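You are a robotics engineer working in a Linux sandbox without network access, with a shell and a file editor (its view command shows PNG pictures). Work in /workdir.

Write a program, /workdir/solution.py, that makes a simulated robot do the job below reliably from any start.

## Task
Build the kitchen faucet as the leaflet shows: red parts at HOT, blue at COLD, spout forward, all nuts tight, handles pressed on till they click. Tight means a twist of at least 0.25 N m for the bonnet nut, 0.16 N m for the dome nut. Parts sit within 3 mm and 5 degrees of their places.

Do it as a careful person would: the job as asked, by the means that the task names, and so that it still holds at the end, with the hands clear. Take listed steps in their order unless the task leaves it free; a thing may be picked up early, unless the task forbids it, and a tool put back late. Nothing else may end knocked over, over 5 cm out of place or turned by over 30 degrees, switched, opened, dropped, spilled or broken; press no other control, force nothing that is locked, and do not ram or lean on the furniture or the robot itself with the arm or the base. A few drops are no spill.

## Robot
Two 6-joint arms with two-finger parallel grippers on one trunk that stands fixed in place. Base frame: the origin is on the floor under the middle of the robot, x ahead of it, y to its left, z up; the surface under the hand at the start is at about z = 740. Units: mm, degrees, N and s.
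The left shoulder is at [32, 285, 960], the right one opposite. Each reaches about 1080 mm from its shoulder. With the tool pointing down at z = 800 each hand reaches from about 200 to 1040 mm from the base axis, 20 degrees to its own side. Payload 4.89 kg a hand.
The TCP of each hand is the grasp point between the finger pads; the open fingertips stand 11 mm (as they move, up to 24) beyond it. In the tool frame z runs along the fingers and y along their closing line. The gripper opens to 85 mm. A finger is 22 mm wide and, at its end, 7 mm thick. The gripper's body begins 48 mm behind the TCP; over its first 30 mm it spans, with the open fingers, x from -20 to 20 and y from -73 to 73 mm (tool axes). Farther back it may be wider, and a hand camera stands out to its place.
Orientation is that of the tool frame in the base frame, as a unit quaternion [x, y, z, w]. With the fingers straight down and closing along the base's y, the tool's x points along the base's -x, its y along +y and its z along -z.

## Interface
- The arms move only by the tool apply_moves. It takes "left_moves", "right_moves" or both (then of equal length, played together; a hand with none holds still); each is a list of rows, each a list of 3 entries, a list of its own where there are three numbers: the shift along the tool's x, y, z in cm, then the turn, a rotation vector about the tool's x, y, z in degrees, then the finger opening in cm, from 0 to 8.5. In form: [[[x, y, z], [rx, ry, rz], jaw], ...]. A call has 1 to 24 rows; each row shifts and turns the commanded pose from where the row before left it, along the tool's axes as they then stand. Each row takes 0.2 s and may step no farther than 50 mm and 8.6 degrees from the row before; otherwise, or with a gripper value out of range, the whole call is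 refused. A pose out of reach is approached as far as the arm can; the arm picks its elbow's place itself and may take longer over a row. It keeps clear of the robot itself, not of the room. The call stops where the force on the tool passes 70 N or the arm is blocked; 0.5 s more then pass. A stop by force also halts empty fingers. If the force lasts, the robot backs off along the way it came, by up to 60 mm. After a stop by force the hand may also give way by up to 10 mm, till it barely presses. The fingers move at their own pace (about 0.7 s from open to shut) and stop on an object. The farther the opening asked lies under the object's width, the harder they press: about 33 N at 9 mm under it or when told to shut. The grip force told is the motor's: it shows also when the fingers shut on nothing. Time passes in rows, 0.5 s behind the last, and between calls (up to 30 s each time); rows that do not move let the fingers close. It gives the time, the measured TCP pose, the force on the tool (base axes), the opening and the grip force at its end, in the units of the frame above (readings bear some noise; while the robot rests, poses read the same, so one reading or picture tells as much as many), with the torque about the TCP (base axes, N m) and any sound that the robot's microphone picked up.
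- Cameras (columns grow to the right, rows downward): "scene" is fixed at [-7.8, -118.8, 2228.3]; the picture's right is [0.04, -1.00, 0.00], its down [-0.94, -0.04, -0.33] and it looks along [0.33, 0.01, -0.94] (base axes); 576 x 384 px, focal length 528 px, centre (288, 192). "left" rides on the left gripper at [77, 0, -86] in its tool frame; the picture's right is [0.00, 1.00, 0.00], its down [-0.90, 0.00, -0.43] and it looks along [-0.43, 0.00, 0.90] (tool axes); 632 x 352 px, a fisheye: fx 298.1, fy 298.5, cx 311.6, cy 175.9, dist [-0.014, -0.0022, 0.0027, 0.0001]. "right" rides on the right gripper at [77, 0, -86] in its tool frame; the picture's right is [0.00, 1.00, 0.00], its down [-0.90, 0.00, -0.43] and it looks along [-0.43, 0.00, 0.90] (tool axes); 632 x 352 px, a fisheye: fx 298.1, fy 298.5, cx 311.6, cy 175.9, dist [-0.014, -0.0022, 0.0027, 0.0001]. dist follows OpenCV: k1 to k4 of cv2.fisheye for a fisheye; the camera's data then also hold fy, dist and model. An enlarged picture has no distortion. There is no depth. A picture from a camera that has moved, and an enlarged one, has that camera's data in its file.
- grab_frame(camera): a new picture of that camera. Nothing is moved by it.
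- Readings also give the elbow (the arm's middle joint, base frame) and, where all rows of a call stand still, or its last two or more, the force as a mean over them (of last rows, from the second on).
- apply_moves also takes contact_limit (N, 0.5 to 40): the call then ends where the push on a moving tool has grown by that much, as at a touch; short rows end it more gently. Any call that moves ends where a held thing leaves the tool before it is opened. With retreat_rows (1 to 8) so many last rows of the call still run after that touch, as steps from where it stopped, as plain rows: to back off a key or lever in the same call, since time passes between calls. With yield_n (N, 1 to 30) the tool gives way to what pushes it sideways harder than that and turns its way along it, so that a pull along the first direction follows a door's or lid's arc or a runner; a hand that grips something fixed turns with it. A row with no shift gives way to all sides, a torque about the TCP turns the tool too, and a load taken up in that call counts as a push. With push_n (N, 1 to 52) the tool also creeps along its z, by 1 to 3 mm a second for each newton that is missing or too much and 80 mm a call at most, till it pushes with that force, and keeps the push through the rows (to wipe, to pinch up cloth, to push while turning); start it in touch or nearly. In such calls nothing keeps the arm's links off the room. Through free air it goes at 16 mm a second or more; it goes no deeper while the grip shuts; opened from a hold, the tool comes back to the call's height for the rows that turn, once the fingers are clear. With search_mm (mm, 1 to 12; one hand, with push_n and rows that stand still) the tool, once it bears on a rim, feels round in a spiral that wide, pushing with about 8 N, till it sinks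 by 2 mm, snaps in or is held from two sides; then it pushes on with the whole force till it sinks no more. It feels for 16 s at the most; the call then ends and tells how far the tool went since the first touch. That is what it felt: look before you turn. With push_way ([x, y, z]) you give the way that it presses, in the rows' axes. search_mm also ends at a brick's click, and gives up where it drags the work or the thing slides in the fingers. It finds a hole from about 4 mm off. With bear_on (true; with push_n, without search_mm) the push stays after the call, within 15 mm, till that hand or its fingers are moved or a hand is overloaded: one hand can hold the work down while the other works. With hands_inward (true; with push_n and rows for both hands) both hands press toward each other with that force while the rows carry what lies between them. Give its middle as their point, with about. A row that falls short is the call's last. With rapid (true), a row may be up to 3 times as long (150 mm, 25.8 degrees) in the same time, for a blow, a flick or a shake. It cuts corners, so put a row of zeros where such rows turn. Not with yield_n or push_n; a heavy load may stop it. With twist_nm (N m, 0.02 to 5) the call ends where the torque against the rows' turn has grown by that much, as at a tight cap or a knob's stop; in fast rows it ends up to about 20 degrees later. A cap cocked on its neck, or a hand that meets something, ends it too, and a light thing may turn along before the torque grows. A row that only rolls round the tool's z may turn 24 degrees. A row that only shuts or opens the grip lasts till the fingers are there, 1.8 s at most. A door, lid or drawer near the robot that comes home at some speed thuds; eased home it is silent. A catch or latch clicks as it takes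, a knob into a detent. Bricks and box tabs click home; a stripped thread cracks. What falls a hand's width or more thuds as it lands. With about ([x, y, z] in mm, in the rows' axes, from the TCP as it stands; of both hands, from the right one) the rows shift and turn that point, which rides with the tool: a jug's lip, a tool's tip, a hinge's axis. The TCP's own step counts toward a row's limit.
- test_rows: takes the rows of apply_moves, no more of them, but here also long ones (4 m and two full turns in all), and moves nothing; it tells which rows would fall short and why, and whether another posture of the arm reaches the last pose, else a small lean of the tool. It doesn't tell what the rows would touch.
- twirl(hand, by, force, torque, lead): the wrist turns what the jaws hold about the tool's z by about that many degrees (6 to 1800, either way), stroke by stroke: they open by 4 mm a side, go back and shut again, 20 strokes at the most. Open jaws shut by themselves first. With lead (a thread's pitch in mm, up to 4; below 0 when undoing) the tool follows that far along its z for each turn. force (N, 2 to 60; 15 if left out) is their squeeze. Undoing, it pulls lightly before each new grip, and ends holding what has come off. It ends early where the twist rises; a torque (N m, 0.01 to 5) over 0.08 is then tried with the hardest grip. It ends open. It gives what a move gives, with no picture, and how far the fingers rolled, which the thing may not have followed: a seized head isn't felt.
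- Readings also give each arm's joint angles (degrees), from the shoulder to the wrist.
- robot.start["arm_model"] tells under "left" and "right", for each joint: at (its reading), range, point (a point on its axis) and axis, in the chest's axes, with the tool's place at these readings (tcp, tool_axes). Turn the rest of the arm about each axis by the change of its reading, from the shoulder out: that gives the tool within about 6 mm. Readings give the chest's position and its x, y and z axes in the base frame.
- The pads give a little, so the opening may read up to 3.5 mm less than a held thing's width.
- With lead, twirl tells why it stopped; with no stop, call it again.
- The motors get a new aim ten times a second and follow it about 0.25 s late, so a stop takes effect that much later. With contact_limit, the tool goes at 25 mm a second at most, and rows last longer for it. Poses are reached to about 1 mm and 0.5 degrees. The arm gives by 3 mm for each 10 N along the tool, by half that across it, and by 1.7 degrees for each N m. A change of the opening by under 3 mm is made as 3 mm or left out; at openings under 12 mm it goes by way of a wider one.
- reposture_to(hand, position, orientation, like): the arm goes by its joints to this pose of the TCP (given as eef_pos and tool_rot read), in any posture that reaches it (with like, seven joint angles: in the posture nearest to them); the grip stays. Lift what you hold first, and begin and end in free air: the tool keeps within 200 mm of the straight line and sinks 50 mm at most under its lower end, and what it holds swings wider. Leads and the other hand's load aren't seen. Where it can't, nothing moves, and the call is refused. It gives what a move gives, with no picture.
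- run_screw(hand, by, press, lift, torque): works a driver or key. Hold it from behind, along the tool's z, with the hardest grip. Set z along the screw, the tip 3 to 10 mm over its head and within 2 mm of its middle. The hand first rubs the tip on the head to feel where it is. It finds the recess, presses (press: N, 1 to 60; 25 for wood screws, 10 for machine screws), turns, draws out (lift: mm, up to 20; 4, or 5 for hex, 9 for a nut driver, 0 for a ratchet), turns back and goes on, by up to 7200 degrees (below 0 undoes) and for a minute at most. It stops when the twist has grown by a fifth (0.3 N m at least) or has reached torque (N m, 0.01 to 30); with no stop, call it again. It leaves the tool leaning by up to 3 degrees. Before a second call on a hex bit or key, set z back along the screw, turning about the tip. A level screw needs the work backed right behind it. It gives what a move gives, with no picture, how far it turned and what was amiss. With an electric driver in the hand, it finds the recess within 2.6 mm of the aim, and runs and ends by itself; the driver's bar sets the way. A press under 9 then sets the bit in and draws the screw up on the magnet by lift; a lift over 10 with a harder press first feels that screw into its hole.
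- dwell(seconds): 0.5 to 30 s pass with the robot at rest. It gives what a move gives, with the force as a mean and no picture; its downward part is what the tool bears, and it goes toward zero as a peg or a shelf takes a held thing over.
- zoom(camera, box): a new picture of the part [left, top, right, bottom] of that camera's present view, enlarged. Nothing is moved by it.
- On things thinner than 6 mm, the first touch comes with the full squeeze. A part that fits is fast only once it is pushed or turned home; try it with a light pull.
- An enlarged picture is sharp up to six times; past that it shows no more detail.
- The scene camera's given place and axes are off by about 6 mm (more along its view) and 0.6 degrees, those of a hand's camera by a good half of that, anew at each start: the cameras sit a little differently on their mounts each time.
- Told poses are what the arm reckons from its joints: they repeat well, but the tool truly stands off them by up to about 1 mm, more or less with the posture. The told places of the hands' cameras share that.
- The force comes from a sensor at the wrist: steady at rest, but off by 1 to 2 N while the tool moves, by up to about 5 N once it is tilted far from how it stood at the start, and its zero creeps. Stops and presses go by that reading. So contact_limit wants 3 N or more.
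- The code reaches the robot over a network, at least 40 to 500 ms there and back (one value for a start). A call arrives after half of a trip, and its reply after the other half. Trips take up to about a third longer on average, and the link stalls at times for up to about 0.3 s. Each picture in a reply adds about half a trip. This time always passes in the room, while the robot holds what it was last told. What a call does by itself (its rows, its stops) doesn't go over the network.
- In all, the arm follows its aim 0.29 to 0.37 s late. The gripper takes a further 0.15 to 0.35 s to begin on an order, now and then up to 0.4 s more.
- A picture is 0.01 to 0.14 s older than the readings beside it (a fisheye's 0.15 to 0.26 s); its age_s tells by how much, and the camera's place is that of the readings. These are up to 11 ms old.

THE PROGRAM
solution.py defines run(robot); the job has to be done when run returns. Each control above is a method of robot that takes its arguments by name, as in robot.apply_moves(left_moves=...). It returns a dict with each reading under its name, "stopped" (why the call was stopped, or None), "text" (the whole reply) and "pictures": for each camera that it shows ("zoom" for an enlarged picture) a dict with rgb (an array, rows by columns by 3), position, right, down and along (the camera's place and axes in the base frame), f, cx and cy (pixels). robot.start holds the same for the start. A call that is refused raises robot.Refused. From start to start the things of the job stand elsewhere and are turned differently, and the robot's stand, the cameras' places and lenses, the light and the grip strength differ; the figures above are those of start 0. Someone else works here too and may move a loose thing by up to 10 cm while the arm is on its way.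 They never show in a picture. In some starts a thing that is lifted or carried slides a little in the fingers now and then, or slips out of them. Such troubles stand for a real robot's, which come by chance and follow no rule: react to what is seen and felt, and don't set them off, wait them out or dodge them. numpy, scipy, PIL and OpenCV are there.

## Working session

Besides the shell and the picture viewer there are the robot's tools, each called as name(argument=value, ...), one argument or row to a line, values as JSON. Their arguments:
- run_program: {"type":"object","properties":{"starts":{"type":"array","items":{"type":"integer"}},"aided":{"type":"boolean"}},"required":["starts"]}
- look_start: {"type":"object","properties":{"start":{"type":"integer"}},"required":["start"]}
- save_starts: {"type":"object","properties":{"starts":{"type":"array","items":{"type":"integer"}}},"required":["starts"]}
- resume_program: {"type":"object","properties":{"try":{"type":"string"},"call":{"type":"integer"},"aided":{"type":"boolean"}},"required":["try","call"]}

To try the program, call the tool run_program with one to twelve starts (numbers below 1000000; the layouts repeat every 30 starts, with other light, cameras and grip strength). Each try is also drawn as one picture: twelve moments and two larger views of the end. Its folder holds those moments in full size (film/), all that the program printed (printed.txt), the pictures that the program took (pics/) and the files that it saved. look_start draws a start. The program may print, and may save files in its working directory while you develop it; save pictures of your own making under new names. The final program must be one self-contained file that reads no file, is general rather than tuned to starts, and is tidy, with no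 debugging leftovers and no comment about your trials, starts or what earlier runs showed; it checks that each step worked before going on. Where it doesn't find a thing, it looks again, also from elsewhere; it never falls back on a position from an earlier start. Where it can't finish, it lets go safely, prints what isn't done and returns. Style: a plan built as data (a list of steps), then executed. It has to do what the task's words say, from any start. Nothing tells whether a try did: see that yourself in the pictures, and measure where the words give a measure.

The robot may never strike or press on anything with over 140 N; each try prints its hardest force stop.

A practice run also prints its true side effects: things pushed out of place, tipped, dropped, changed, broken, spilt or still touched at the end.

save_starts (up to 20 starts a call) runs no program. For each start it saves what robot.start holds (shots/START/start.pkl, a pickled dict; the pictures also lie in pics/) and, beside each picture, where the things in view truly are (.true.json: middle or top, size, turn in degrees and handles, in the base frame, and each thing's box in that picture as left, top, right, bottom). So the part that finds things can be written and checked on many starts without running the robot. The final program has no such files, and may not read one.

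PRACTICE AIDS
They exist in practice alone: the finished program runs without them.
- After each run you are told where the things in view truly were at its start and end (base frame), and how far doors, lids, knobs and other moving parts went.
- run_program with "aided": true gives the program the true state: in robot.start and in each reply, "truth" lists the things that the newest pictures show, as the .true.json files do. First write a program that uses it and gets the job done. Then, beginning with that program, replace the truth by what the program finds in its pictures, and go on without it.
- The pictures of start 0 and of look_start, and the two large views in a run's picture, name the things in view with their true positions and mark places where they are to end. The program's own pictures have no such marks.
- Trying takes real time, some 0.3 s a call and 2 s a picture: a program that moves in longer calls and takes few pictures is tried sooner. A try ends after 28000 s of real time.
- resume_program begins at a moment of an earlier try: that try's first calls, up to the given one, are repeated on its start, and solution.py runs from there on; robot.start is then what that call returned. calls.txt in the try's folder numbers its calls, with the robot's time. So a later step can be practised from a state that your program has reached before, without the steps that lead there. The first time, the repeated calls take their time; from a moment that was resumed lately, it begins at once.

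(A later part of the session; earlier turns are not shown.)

View /tmp/a.png

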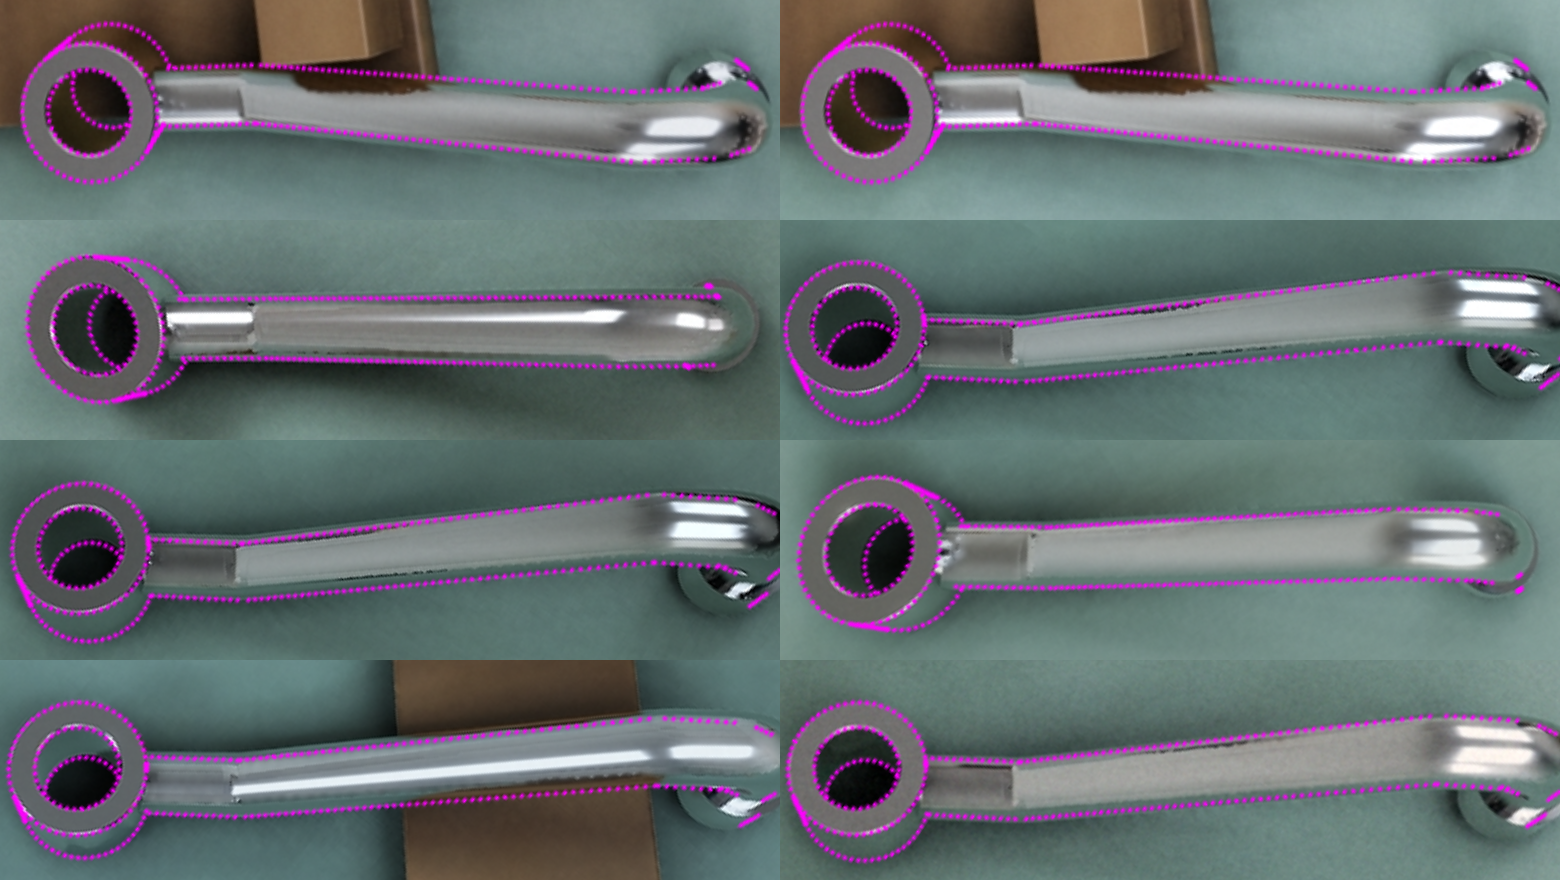

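```bash
cd /workdir/dev/src; wc -l *; cat 00_head.py 10_hand.py 20_shapes.py 25_parts.py
```

```text
  133 00_head.py
  201 10_hand.py
  191 20_shapes.py
   26 25_parts.py
  105 28_chart.py
   44 30_calib.py
  266 35_room.py
  147 40_motion.py
  102 45_grips.py
  385 50_job.py
   66 60_plan.py
 1666 total
"""Builds the kitchen faucet as its leaflet shows.

Lengths are in mm, angles in degrees, forces in N; places are in the base frame.
"""
import contextlib
import functools
import heapq
import itertools
from dataclasses import dataclass, field

import cv2
import numpy as np
from scipy import ndimage
from scipy.optimize import least_squares
from scipy.spatial.transform import Rotation

TABLE = 740.0
UP = np.array([0.0, 0.0, 1.0])
DOWNWARD = np.diag([-1.0, 1.0, -1.0])


class Setback(Exception):
    """Something did not work out; the step may be tried again."""


# ---------------------------------------------------------------- geometry

def turn(vector):
    """Rotation matrix of a rotation vector."""
    return Rotation.from_rotvec(np.asarray(vector, float), degrees=True).as_matrix()


def turn_of(matrix):
    return Rotation.from_matrix(matrix).as_rotvec(degrees=True)


def unit(vector):
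    vector = np.asarray(vector, float)
    return vector / np.maximum(np.linalg.norm(vector, axis=-1, keepdims=True), 1e-9)


def wrap(angle):
    return (angle + 180.0) % 360.0 - 180.0


def heading(vector):
    return np.degrees(np.arctan2(vector[..., 1], vector[..., 0]))


def angle_between(a, b):
    return np.degrees(np.arccos(np.clip(np.sum(unit(a) * unit(b), -1), -1.0, 1.0)))


def swing(a, b, short=0.0):
    """The least rotation that takes direction a to direction b, or to within short of it."""
    axis = np.cross(a, b)
    if np.linalg.norm(axis) < 1e-6:
        axis = np.cross(a, [0.6, 0.48, 0.64])
    return turn(unit(axis) * max(angle_between(a, b) - short, 0.0))


def at(place, z):
    return np.array([place[0], place[1], z], float)


def gap(a, b):
    """Level distance between places."""
    return np.linalg.norm(np.asarray(a)[..., :2] - np.asarray(b)[..., :2], axis=-1)


def ramp(values, start, end):
    return np.clip((values - start) / (end - start), 0.0, 1.0)


def subdivided(line, step):
    """The points of a line, with more between them so that none is over a step from the next."""
    pieces = [np.linspace(a, b, int(np.linalg.norm(b - a) / step) + 1, endpoint=False) for a, b in zip(line, line[1:])]
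    return np.vstack(pieces + [line[-1:]])


def level_grid(middle, half_x, half_y, step, z, yaw=0.0):
    """Points of a level rectangle, rows along its x and columns along its y."""
    x, y = np.meshgrid(np.arange(-half_x, half_x + 1e-6, step), np.arange(-half_y, half_y + 1e-6, step),
                       indexing="ij")
    return at(middle, z) + np.stack([x, y, np.zeros_like(x)], -1) @ turn(UP * yaw).T


def tool(yaw=0.0, lean=0.0):
    """Tool axes with the fingers down; a lean swings their tips away from the camera's side."""
    return turn(UP * yaw) @ turn([0.0, -lean, 0.0]) @ DOWNWARD


def yaw_of(axes):
    """How far tool axes are turned about the vertical, whatever their lean."""
    x, z = axes[..., 0], axes[..., 2]
    return heading(-x - x[..., 2:] * (z - UP) / np.maximum(1 - z[..., 2:], 1e-6))


@dataclass
class Pose:
    """Place and axes of a tool or of a shape's foot; match is how well pictures bore it out."""
    place: np.ndarray
    axes: np.ndarray = field(default_factory=lambda: np.eye(3))
    match: float = 0.0

    @property
    def axis(self):
        return self.axes[:, 2]

    @property
    def tilt(self):
        return angle_between(self.axis, UP)

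    @property
    def inverse(self):
        return self.relative(Pose(np.zeros(3)))

    def apply(self, points):
        return self.place + np.asarray(points, float) @ self.axes.T

    def local(self, points):
        return (points - self.place) @ self.axes

    def carrying(self, inner):
        """A pose that is given in this one's axes, in the base frame."""
        return Pose(self.apply(inner.place), self.axes @ inner.axes, inner.match)

    def relative(self, outer):
        """A pose of the base frame in this one's axes."""
        return Pose(self.local(outer.place), self.axes.T @ outer.axes, outer.match)

    def moved(self, twist):
        return Pose(self.place + twist[:3], turn(np.degrees(twist[3:])) @ self.axes, self.match)


# ---------------------------------------------------------------- pictures

CAMERA_PLACE = np.array([76.7, 0.0, -86.1])
CAMERA_AXES = turn([0.0, -25.5, 0.0]) @ np.array([[0.0, -1.0, 0.0], [1.0, 0.0, 0.0], [0.0, 0.0, 1.0]])


def sample(image, pixels):
    pixels = pixels.astype(np.float32)
    return cv2.remap(image, pixels[..., 0], pixels[..., 1], cv2.INTER_LINEAR, borderMode=cv2.BORDER_REPLICATE)


class View:
    """An enlarged picture of a hand camera, with the hand's pose and opening."""

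    def __init__(self, picture, opening, mount):
        self.rgb = np.asarray(picture["rgb"])
        self.focal = picture["f"]
        self.middle = np.array([picture["cx"], picture["cy"]]) - 0.5
        u, _, v = np.linalg.svd(np.array([picture[key] for key in ("right", "down", "along")]).T)
        self.tool_axes = u @ v @ CAMERA_AXES.T
        self.tool_place = np.array(picture["position"]) - self.tool_axes @ CAMERA_PLACE
        self.opening = opening
        self.blurred = {}
        self.mount_at(mount)

    def smoothed(self, sigma):
        """The picture's square root, which evens out light and shade, blurred by about sigma."""
        level = round(2 * np.log2(sigma))
        if level not in self.blurred:
            self.blurred[level] = cv2.GaussianBlur(np.sqrt(self.rgb + np.float32(10)), (0, 0), 2 ** (level / 2))
        return self.blurred[level]

    def mount_at(self, mount):
        """Places the camera on the tool, given its shift and turn from the drawing."""
        self.place = self.tool_place + self.tool_axes @ (CAMERA_PLACE + mount[:3])
        self.axes = self.tool_axes @ turn(mount[3:]) @ CAMERA_AXES

    def project(self, points):
        local = (points - self.place) @ self.axes
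        return self.middle + self.focal * local[..., :2] / np.maximum(local[..., 2:], 1e-3)

    def on_level(self, pixels, z):
        """Where the rays through the pixels meet the height z."""
        flat = (np.asarray(pixels, float) - self.middle) / self.focal
        rays = np.concatenate([flat, np.ones_like(flat[..., :1])], -1) @ self.axes.T
        return self.place + rays * (z - self.place[2]) / rays[..., 2:]


# ---------------------------------------------------------------- hands

def tip_length(opening):
    """How far the fingertips stand beyond the TCP."""
    return float(np.interp(opening, [10, 20, 30, 40, 50, 60, 70, 85],
                           [24.6, 24.4, 23.8, 22.8, 21.2, 19.2, 16.5, 11.1]))


class Hand:
    """One arm with its gripper and camera.

    aim: the pose that it was last told, about which the joints' steps scatter the tool.
    held: the pose of its load in the tool's axes.
    """

    def __init__(self, robot, name):
        self.robot, self.name = robot, name
        self.side = 1.0 if name == "left" else -1.0
        self.lens = robot.start["pictures"][name]
        self.base = np.array(robot.start["arm_model"][name]["point"][0])
        self.mount = np.zeros(6)
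        self.jaw = 85.0
        self.load = self.held = None
        self.clicks = 0
        self.read(robot.start)

    def read(self, reply):
        self.place = np.array(reply[self.name + "_eef_pos"], float)
        self.axes = Rotation.from_quat(reply[self.name + "_tool_rot"]).as_matrix()
        self.opening = reply[self.name + "_opening"]
        self.clicks += "snap" in reply["text"]
        self.aim = self.pose
        return reply

    def expect(self, aim):
        """Takes a pose for the aim unless the readings speak against it."""
        if np.linalg.norm(aim.place - self.place) < 2.5 and np.linalg.norm(turn_of(aim.axes.T @ self.axes)) < 0.6:
            self.aim = aim

    @property
    def pose(self):
        return Pose(self.place, self.axes)

    @property
    def load_pose(self):
        return self.pose.carrying(self.held)

    @property
    def gripping(self):
        return self.opening > self.jaw + 1.0

    def wrist(self, places, axes):
        """The wrist's middle, its distance from the arm's base, and the heading of the arm's plane."""
        wrists = places - 142.0 * axes[..., 2]
        radius = gap(wrists, self.base)
        return wrists, radius, heading(wrists - self.base) + self.side * np.degrees(np.arcsin(np.minimum(133 / radius, 1)))

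    def twist(self, places, axes):
        """How far the wrist stands from the middle of its range."""
        return wrap(yaw_of(axes) - self.wrist(places, axes)[2])

    def strain(self, places, axes):
        """A cost that rises toward the arm's limits; above 20 they are probably passed."""
        wrists, radius, _ = self.wrist(places, axes)
        tilt, twist = angle_between(axes[..., 2], -UP), np.abs(self.twist(places, axes))
        spares = [(radius - np.interp(wrists[..., 2], [900, 1000], [280, 215])) / 25, (905 - radius) / 50,
                  (169 - 0.4 * tilt - twist) / 25]
        return sum(2 * ramp(spare, 1, 0) + 25 * (spare < 0) - 10 * np.minimum(spare, 0) for spare in spares)

    def between(self, start, end, places, shares):
        """Tool axes on the way between two poses, such that the wrist stays within its range."""
        twists = [self.twist(pose.place, pose.axes) for pose in (start, end)]
        upright = [turn(-UP * yaw_of(pose.axes)) @ pose.axes for pose in (start, end)]
        tilt = turn_of(upright[0].T @ upright[1])
        planes = np.array([self.wrist(pose.place, pose.axes)[2] - self.wrist(pose.place, DOWNWARD)[2]
                           for pose in (start, end)])
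        yaws = self.wrist(places, DOWNWARD)[2] + np.interp(shares, [0, 1], twists + planes)
        return turn(yaws[:, None] * UP) @ upright[0] @ turn(shares[:, None] * tilt)

    def rows(self, stops, stride, swivel=8.0):
        """Rows that lead straight from each pose of stops to the next."""
        rows, last = [], self.aim
        for stop in stops:
            shift, spin = stop.place - last.place, turn_of(last.axes.T @ stop.axes)
            count = int(np.ceil(max(np.linalg.norm(shift) / stride, np.linalg.norm(spin) / swivel, 0.5)))
            for k in range(count):
                axes = last.axes @ turn(spin * k / count)
                rows.append([(shift @ axes / count / 10).tolist(), (spin / count).tolist(), self.jaw / 10])
            last = stop
        return rows

    def reaches(self, stops):
        sparse = stops[:-2:len(stops) // 14 + 1] + stops[-2:]
        try:
            reply = self.robot.test_rows(**{self.name + "_moves": self.rows(sparse, 1000.0, 170.0)})
        except self.robot.Refused:
            return False
        return "fall short" not in reply["text"]

    def play(self, rows, **options):
        for first in range(0, len(rows), 24):
            reply = self.read(self.robot.apply_moves(**{self.name + "_moves": rows[first:first + 24]}, **options))
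            if self.load and not self.gripping:
                raise Setback(f"the {self.load.name} slipped out of the {self.name} hand")
            if reply["stopped"]:
                break
        return reply

    def still(self, count):
        return [[[0, 0, 0], [0, 0, 0], self.jaw / 10]] * count

    def follow(self, stops, stride=45.0, leeway=6.0):
        """Moves through free air and comes to rest at the last pose."""
        reply = self.play(self.rows(stops, stride) + self.still(2))
        if reply["stopped"]:
            raise Setback(f"the {self.name} hand was stopped: {reply['stopped']}")
        if np.linalg.norm(self.place - stops[-1].place) > leeway:
            raise Setback(f"the {self.name} hand fell short")
        self.expect(stops[-1])

    def shift(self, vector):
        self.follow([Pose(self.aim.place + vector, self.aim.axes)], 15.0, leeway=25.0)

    def feel(self, vector, limit=4.0):
        """Moves slowly till a touch; tells whether there was one."""
        start, way = self.aim, unit(vector)
        touched = self.play(self.rows([Pose(start.place + vector, start.axes)], 3.0), contact_limit=limit)["stopped"]
        self.expect(Pose(start.place + (way * (way @ (self.place - start.place)) if touched else vector), start.axes))
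        return bool(touched)

    def set_jaw(self, opening):
        aim, self.jaw = self.aim, float(np.clip(opening, 0.0, 85.0))
        self.play(self.still(1))
        self.expect(aim)

    def look(self, point, radius):
        """An enlarged picture that shows about that radius round a point."""
        axes = self.axes @ turn(self.mount[3:]) @ CAMERA_AXES
        local = (point - self.place - self.axes @ (CAMERA_PLACE + self.mount[:3])) @ axes
        off_axis = np.arctan2(np.hypot(*local[:2]), local[2])
        middle = np.array([self.lens["cx"], self.lens["cy"]]) + self.lens["f"] * off_axis * unit(local[:2])
        half = max(self.lens["f"] * np.arctan(radius / np.linalg.norm(local)), 52.0)
        size = np.array(self.lens["rgb"].shape[1::-1])
        half = np.minimum(half, size / 2)
        middle = np.clip(middle, half, size - half)
        box = [int(round(edge)) for edge in (*(middle - half), *(middle + half))]
        picture = self.robot.zoom(camera=self.name, box=box)["pictures"]["zoom"]
        view = View(picture, self.opening, self.mount)
        self.place, self.axes = view.tool_place, view.tool_axes
        self.aim = Pose(0.6 * self.aim.place + 0.4 * self.place, self.axes)
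        return view


# ---------------------------------------------------------------- shapes and their fit to pictures

def directions(count):
    """Unit vectors spread evenly over the sphere, from the top down."""
    z, angles = np.linspace(1, -1, count), 2.39996 * np.arange(count)
    return np.stack([np.sqrt(1 - z ** 2) * np.cos(angles), np.sqrt(1 - z ** 2) * np.sin(angles), z], -1)


class Shape:
    """A turned part.

    outline: its section as (radius, height), from the foot outward and up.
    circles: the sharp edges and colour borders that show in pictures.
    tube: points (x, y, z, radius) along a pipe that is joined to it.
    """
    GRAIN = 0.1

    def __init__(self, outline, circles, tube=(), spacing=2.0):
        self.outline = np.array(outline, float)
        self.circles, self.spacing = circles, spacing
        self.radius, self.height = self.outline.max(0)
        section = np.zeros((int(self.height / self.GRAIN) + 3, int(self.radius / self.GRAIN) + 3), np.uint8)
        cv2.fillPoly(section, [np.round(self.outline / self.GRAIN + [0, 1]).astype(np.int32)], 1)
        self.section = cv2.erode(section, np.ones((5, 5))) > 0
        self.tube = np.array(tube, float).reshape(-1, 4)
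        self.skeleton = np.vstack([[0, 0, self.height / 2], subdivided(self.tube, 8.0)[:, :3]])
        self.middle = (self.skeleton.min(0) + self.skeleton.max(0)) / 2
        self.size = float(np.linalg.norm(self.surface(3.0) - self.middle, axis=-1).max())

    @functools.cache
    def surface(self, step):
        """Points all over the shape, about a step apart."""
        section = subdivided(np.vstack([self.outline, self.outline[:1]]), step)
        angles = np.linspace(0, 2 * np.pi, int(2 * np.pi * self.radius / step), endpoint=False)
        points = [np.stack(np.broadcast_arrays(r * np.cos(angles), r * np.sin(angles), z), -1) for r, z in section]
        ball = directions(int(1000 / step ** 2))
        return np.vstack(points + [core[:3] + core[3] * ball for core in subdivided(self.tube, 2 * step)])

    def contains(self, points):
        rows = np.clip(points[..., 2] / self.GRAIN + 1, 0, self.section.shape[0] - 1).astype(int)
        columns = np.hypot(points[..., 0], points[..., 1]) / self.GRAIN
        inside = self.section[rows, np.minimum(columns, self.section.shape[1] - 1).astype(int)]
        for a, b in zip(self.tube, self.tube[1:]):
            share = np.clip((points - a[:3]) @ (b - a)[:3] / np.sum((b - a)[:3] ** 2), 0, 1)[..., None]
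            nearest = a + share * (b - a)
            inside |= np.linalg.norm(points - nearest[..., :3], axis=-1) < nearest[..., 3] - 0.7
        return inside

    def edges(self, eye):
        """Points and tangents of the edges that show from a place, all in the shape's axes."""
        points, tangents = [], []
        for radius, z in self.circles:
            angles = np.linspace(0, 2 * np.pi, max(16, int(2 * np.pi * radius / self.spacing)), endpoint=False)
            cos, sin = np.cos(angles), np.sin(angles)
            points.append(np.stack([radius * cos, radius * sin, np.full_like(cos, z)], -1))
            tangents.append(np.stack([-sin, cos, 0 * cos], -1))
        walls = [(np.array([0, 0, a[1], a[0]]), np.array([0, 0, b[1], b[0]]))
                 for a, b in zip(self.outline, self.outline[1:]) if b[1] - a[1] > 2.5 and a[0] == b[0]]
        for a, b in walls + list(zip(self.tube, self.tube[1:])):
            along = unit((b - a)[:3])
            count = max(1, int(np.linalg.norm((b - a)[:3]) / self.spacing))
            core = a + (b - a) * ((np.arange(count) + 0.5) / count)[:, None]
            toward = eye - core[0, :3]
            toward -= along * (toward @ along)
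            sine = core[:, 3:] / max(np.linalg.norm(toward), 1e-6)
            if sine.max() < 0.9:
                for way in (1, -1):
                    outward = sine * unit(toward) + way * np.sqrt(1 - sine ** 2) * np.cross(along, unit(toward))
                    points.append(core[:, :3] + core[:, 3:] * outward)
                    tangents.append(np.tile(along, (count, 1)))
        points, tangents = np.concatenate(points), np.concatenate(tangents)
        sight = points[:, None] + unit(eye - points)[:, None] * np.geomspace(0.4, 70, 26)[:, None]
        shown = ~self.contains(sight).any(1)
        return points[shown], tangents[shown]


def finger_boxes(opening):
    """The gripper as boxes (low corner, high corner) in the tool's axes."""
    tip, half = tip_length(opening), opening / 2
    right = [([-11.5, half, tip - 40], [11.5, half + 7.5, tip]),
             ([-11.5, half + 7, tip - 45], [11.5, half + 15.5, tip - 7]),
             ([-19.5, half + 4, -60], [19.5, min(half + 30, 73), tip - 36])]
    left = [([a[0], -b[1], a[2]], [b[0], -a[1], b[2]]) for a, b in right]
    return np.array(right + left + [([-38, -64, -110], [30, 64, -50])])


def shown_in(view, points, margin=1.0):
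    """Which points lie in the picture and not behind the gripper."""
    pixels = view.project(points)
    shown = np.all((pixels > 3) & (pixels < np.array(view.rgb.shape[1::-1]) - 4), axis=-1)
    eye = (view.place - view.tool_place) @ view.tool_axes
    rays = (points - view.place) @ view.tool_axes
    rays = np.where(np.abs(rays) < 1e-6, 1e-6, rays)
    for low, high in finger_boxes(view.opening):
        a, b = (low - margin - eye) / rays, (high + margin - eye) / rays
        enter, leave = np.minimum(a, b).max(-1), np.maximum(a, b).min(-1)
        shown &= ~((enter < leave) & (enter < 1) & (leave > 0))
    return shown


def edge_profiles(shape, pose, views, offsets):
    """Edge strength across every shown edge point, and how each point moves with a twist of the pose."""
    strengths, slopes = [], []
    step = offsets[1] - offsets[0]
    for view in views:
        points, tangents = shape.edges(pose.local(view.place))
        points, tangents = pose.apply(points), tangents @ pose.axes.T
        shown = shown_in(view, points)
        if not shown.any():
            continue
        points, tangents = points[shown], tangents[shown]
        across = unit(np.cross(tangents, points - view.place))
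        pixel = np.linalg.norm(pose.place - view.place) / view.focal
        image = view.smoothed(max(0.9, 0.8 * step / pixel))
        lines = points[:, None] + across[:, None] * offsets[:, None]
        colours = sum(sample(image, view.project(lines + shift * pixel * tangents[:, None]))
                      for shift in (-2.5, 0.0, 2.5)) / 3
        change = np.linalg.norm(np.gradient(colours, axis=1), axis=-1) * max(1.0, pixel / step)
        strengths.append(change / (change + 0.1))
        slopes.append(np.hstack([across, np.cross(points - pose.place, across)]))
    if not strengths:
        return np.zeros((1, len(offsets))), np.zeros((1, 6))
    return np.concatenate(strengths), np.concatenate(slopes)


@functools.lru_cache(8)
def edge_maps(view, shrink):
    """Edge strength in eight directions over a shrunk picture; smooth shading counts for nothing."""
    image = cv2.resize(view.smoothed(max(0.9, 0.8 * shrink)), None, fx=1 / shrink, fy=1 / shrink)
    down, right = np.gradient(image, axis=(0, 1))
    changes = np.array([np.linalg.norm(right * np.cos(angle) + down * np.sin(angle), axis=-1)
                        for angle in np.arange(8) * np.pi / 8])
    changes = np.maximum(changes - 0.5 * np.roll(changes, 4, 0), 0)
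    strengths = changes / (changes + 0.1)
    return np.pad(strengths - ndimage.grey_opening(strengths, size=(1, 7, 7)), [(0, 0), (1, 1), (1, 1)])


def slide(shape, pose, views, reach, rise=0.0, ground=None):
    """The best shift of a pose: level within reach, up or down within rise, or along a ground."""
    step = max(0.4, (reach + rise) / 16) if reach < 25 else 1.6
    shifts = level_grid([0, 0], reach, reach, step, 0.0).reshape(-1, 3)
    shifts = np.vstack([shifts + UP * z for z in np.linspace(-rise, rise, 2 * int(0.4 * rise / step) + 1)])
    if ground:
        shifts[:, 2] += ground.under(pose.place + shifts) - ground.under(pose.place)
    scores, count = np.zeros(len(shifts)), 0
    for view in views:
        points, tangents = shape.edges(pose.local(view.place))
        points, tangents = pose.apply(points), tangents @ pose.axes.T
        shown = np.flatnonzero(shown_in(view, points))
        shown = shown[::len(shown) // 150 + 1]
        points, tangents = points[shown], tangents[shown]
        shrink = max(1, round(step * view.focal / np.linalg.norm(pose.place - view.place)))
        maps = edge_maps(view, shrink)
        ways = np.round(heading(view.project(points + tangents) - view.project(points)) / 22.5 + 4).astype(int) % 8
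        pixels = np.clip((view.project(points + shifts[:, None]) + 0.5) / shrink + 1, 0, np.array(maps.shape[:0:-1]) - 1)
        scores += maps[ways, pixels[..., 1].astype(int), pixels[..., 0].astype(int)].sum(1)
        count += len(points)
    return Pose(pose.place + shifts[scores.argmax()], pose.axes, float(scores.max()) / max(count, 1))


LEVEL = np.eye(6)[:2]
SHIFT = np.eye(6)[:3]
FREE = np.eye(6)


def refine(shape, pose, views, freedom=LEVEL, windows=(1.2, 0.8, 0.5, 0.35)):
    """Draws a pose onto the nearest edges, moving it only by the twists in freedom."""
    damping = np.diag(np.abs(freedom) @ [0.02, 0.02, 0.02, 20, 20, 20])
    pixel = min(np.linalg.norm(pose.place - view.place) / view.focal for view in views)
    for window in windows:
        window = max(window, 1.2 * pixel)
        offsets = np.linspace(-3 * window, 3 * window, 31)
        strengths, slopes = edge_profiles(shape, pose, views, offsets)
        peaks = strengths - ndimage.grey_opening(strengths, size=(1, 21))
        peaks *= strengths >= ndimage.maximum_filter1d(strengths, 3, axis=1)
        peaks[:, [0, -1]] = 0
        slopes, twist, rows = slopes @ freedom.T, np.zeros(len(freedom)), np.arange(len(peaks))
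        for _ in range(8):
            pulls = peaks * np.exp(-0.5 * ((offsets - (slopes @ twist)[:, None]) / window) ** 2)
            best = pulls.argmax(1)
            before, on, after = (strengths[rows, np.clip(best + k, 0, 30)] for k in (-1, 0, 1))
            fraction = 0.5 * (after - before) / np.maximum(2 * on - before - after, 1e-6)
            targets = offsets[best] + np.clip(fraction, -0.5, 0.5) * (offsets[1] - offsets[0])
            errors = targets - slopes @ twist
            weights = pulls[rows, best] / (1 + (2 * errors / window) ** 2)
            twist = np.linalg.solve(slopes.T * weights @ slopes + damping, slopes.T * weights @ targets)
        pose = pose.moved(twist @ freedom)
    pose.match = float(np.mean((peaks[rows, best] > 0.2) & (np.abs(errors) < window)))
    return pose


# ---------------------------------------------------------------- the parts

WASHER = Shape([(3.9, 0), (9.7, 0), (9.7, 5.9), (3.9, 5.9)], [(3.9, 0), (9.7, 0), (9.7, 5.9), (3.9, 5.9)], spacing=1.2)
CARTRIDGE = Shape(
    [(0, 0), (8.5, 0), (10, 1.5), (10, 14), (13.5, 14), (13.5, 17), (7, 17), (7, 31), (6, 32), (4, 32), (4, 43.5),
     (2.8, 45), (0, 45)],
    [(10, 1.5), (13.5, 14), (13.5, 17), (7, 17), (7, 31), (6, 32), (2.8, 45)], spacing=1.5)
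BONNET = Shape([(17, 0), (19.5, 0), (19.5, 14), (18.5, 15), (8, 15), (8, 12), (15.5, 12), (15.5, 1.5)],
               [(19.5, 0), (19.5, 14), (18.5, 15), (8, 15), (8, 12), (17, 0), (15.5, 1.5)])
COVER = Shape([(23, 0), (24.7, 0), (24.7, 31.5), (20.6, 35.5), (7.8, 35.5), (7.8, 33), (21.5, 33), (21.5, 1.5)],
              [(24.7, 0), (24.7, 31.5), (20.6, 35.5), (7.8, 35.5), (23, 0), (21.5, 1.5)])
HANDLE = Shape([(0, 0), (12, 0), (12, 6), (22.5, 6), (22.5, 22), (18, 26), (0, 26)],
               [(22.5, 6), (22.5, 11), (22.5, 17), (22.5, 22), (18, 26), (12, 26), (12, 0), (12, 6)])
RING = Shape([(11.7, 0), (18, 0), (18, 4), (11.7, 4)], [(11.7, 0), (18, 0), (18, 4), (11.7, 4)])
DOME = Shape([(12, 0), (18, 0), (18, 16), (14, 20.5), (8, 22.3), (0, 23), (0, 12), (10.5, 12), (10.5, 1.5)],
             [(18, 0), (18, 16), (12, 0), (10.5, 1.5)])
SPOUT = Shape([(11.7, 0), (19, 0), (19, 30), (11.7, 30)], [(11.7, 0), (19, 0), (19, 30), (11.7, 30)],
              tube=[(19, 0, 15, 8), (45, 0, 15, 8), (140, 0, 64.6, 8), (158, 0, 63, 8), (165, 0, 56.5, 8),
                    (165, 0, 44, 8), (165, 0, 43.9, 10.5), (165, 0, 31, 10.5)])
VALVE = Shape([(0, 0), (14.8, 0), (14.8, 22.4), (13.5, 24), (11.8, 24), (10.6, 22.6), (10.6, 4), (0, 4)],
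              [(14.8, 22.4), (13.5, 24), (11.8, 24), (10.6, 22.6)], spacing=1.5)
POST = Shape([(0, 0), (11, 0), (11, 36.5), (9.4, 37), (9.4, 46), (8, 48), (0, 48)], [(9.4, 46), (8, 48)], spacing=1.2)
STEM = Shape([(0, 26), (7, 26), (7, 31), (6, 32), (4, 32), (4, 43.5), (2.8, 45), (0, 45)],
             [(7, 31), (6, 32), (2.8, 45)], spacing=1.0)
```

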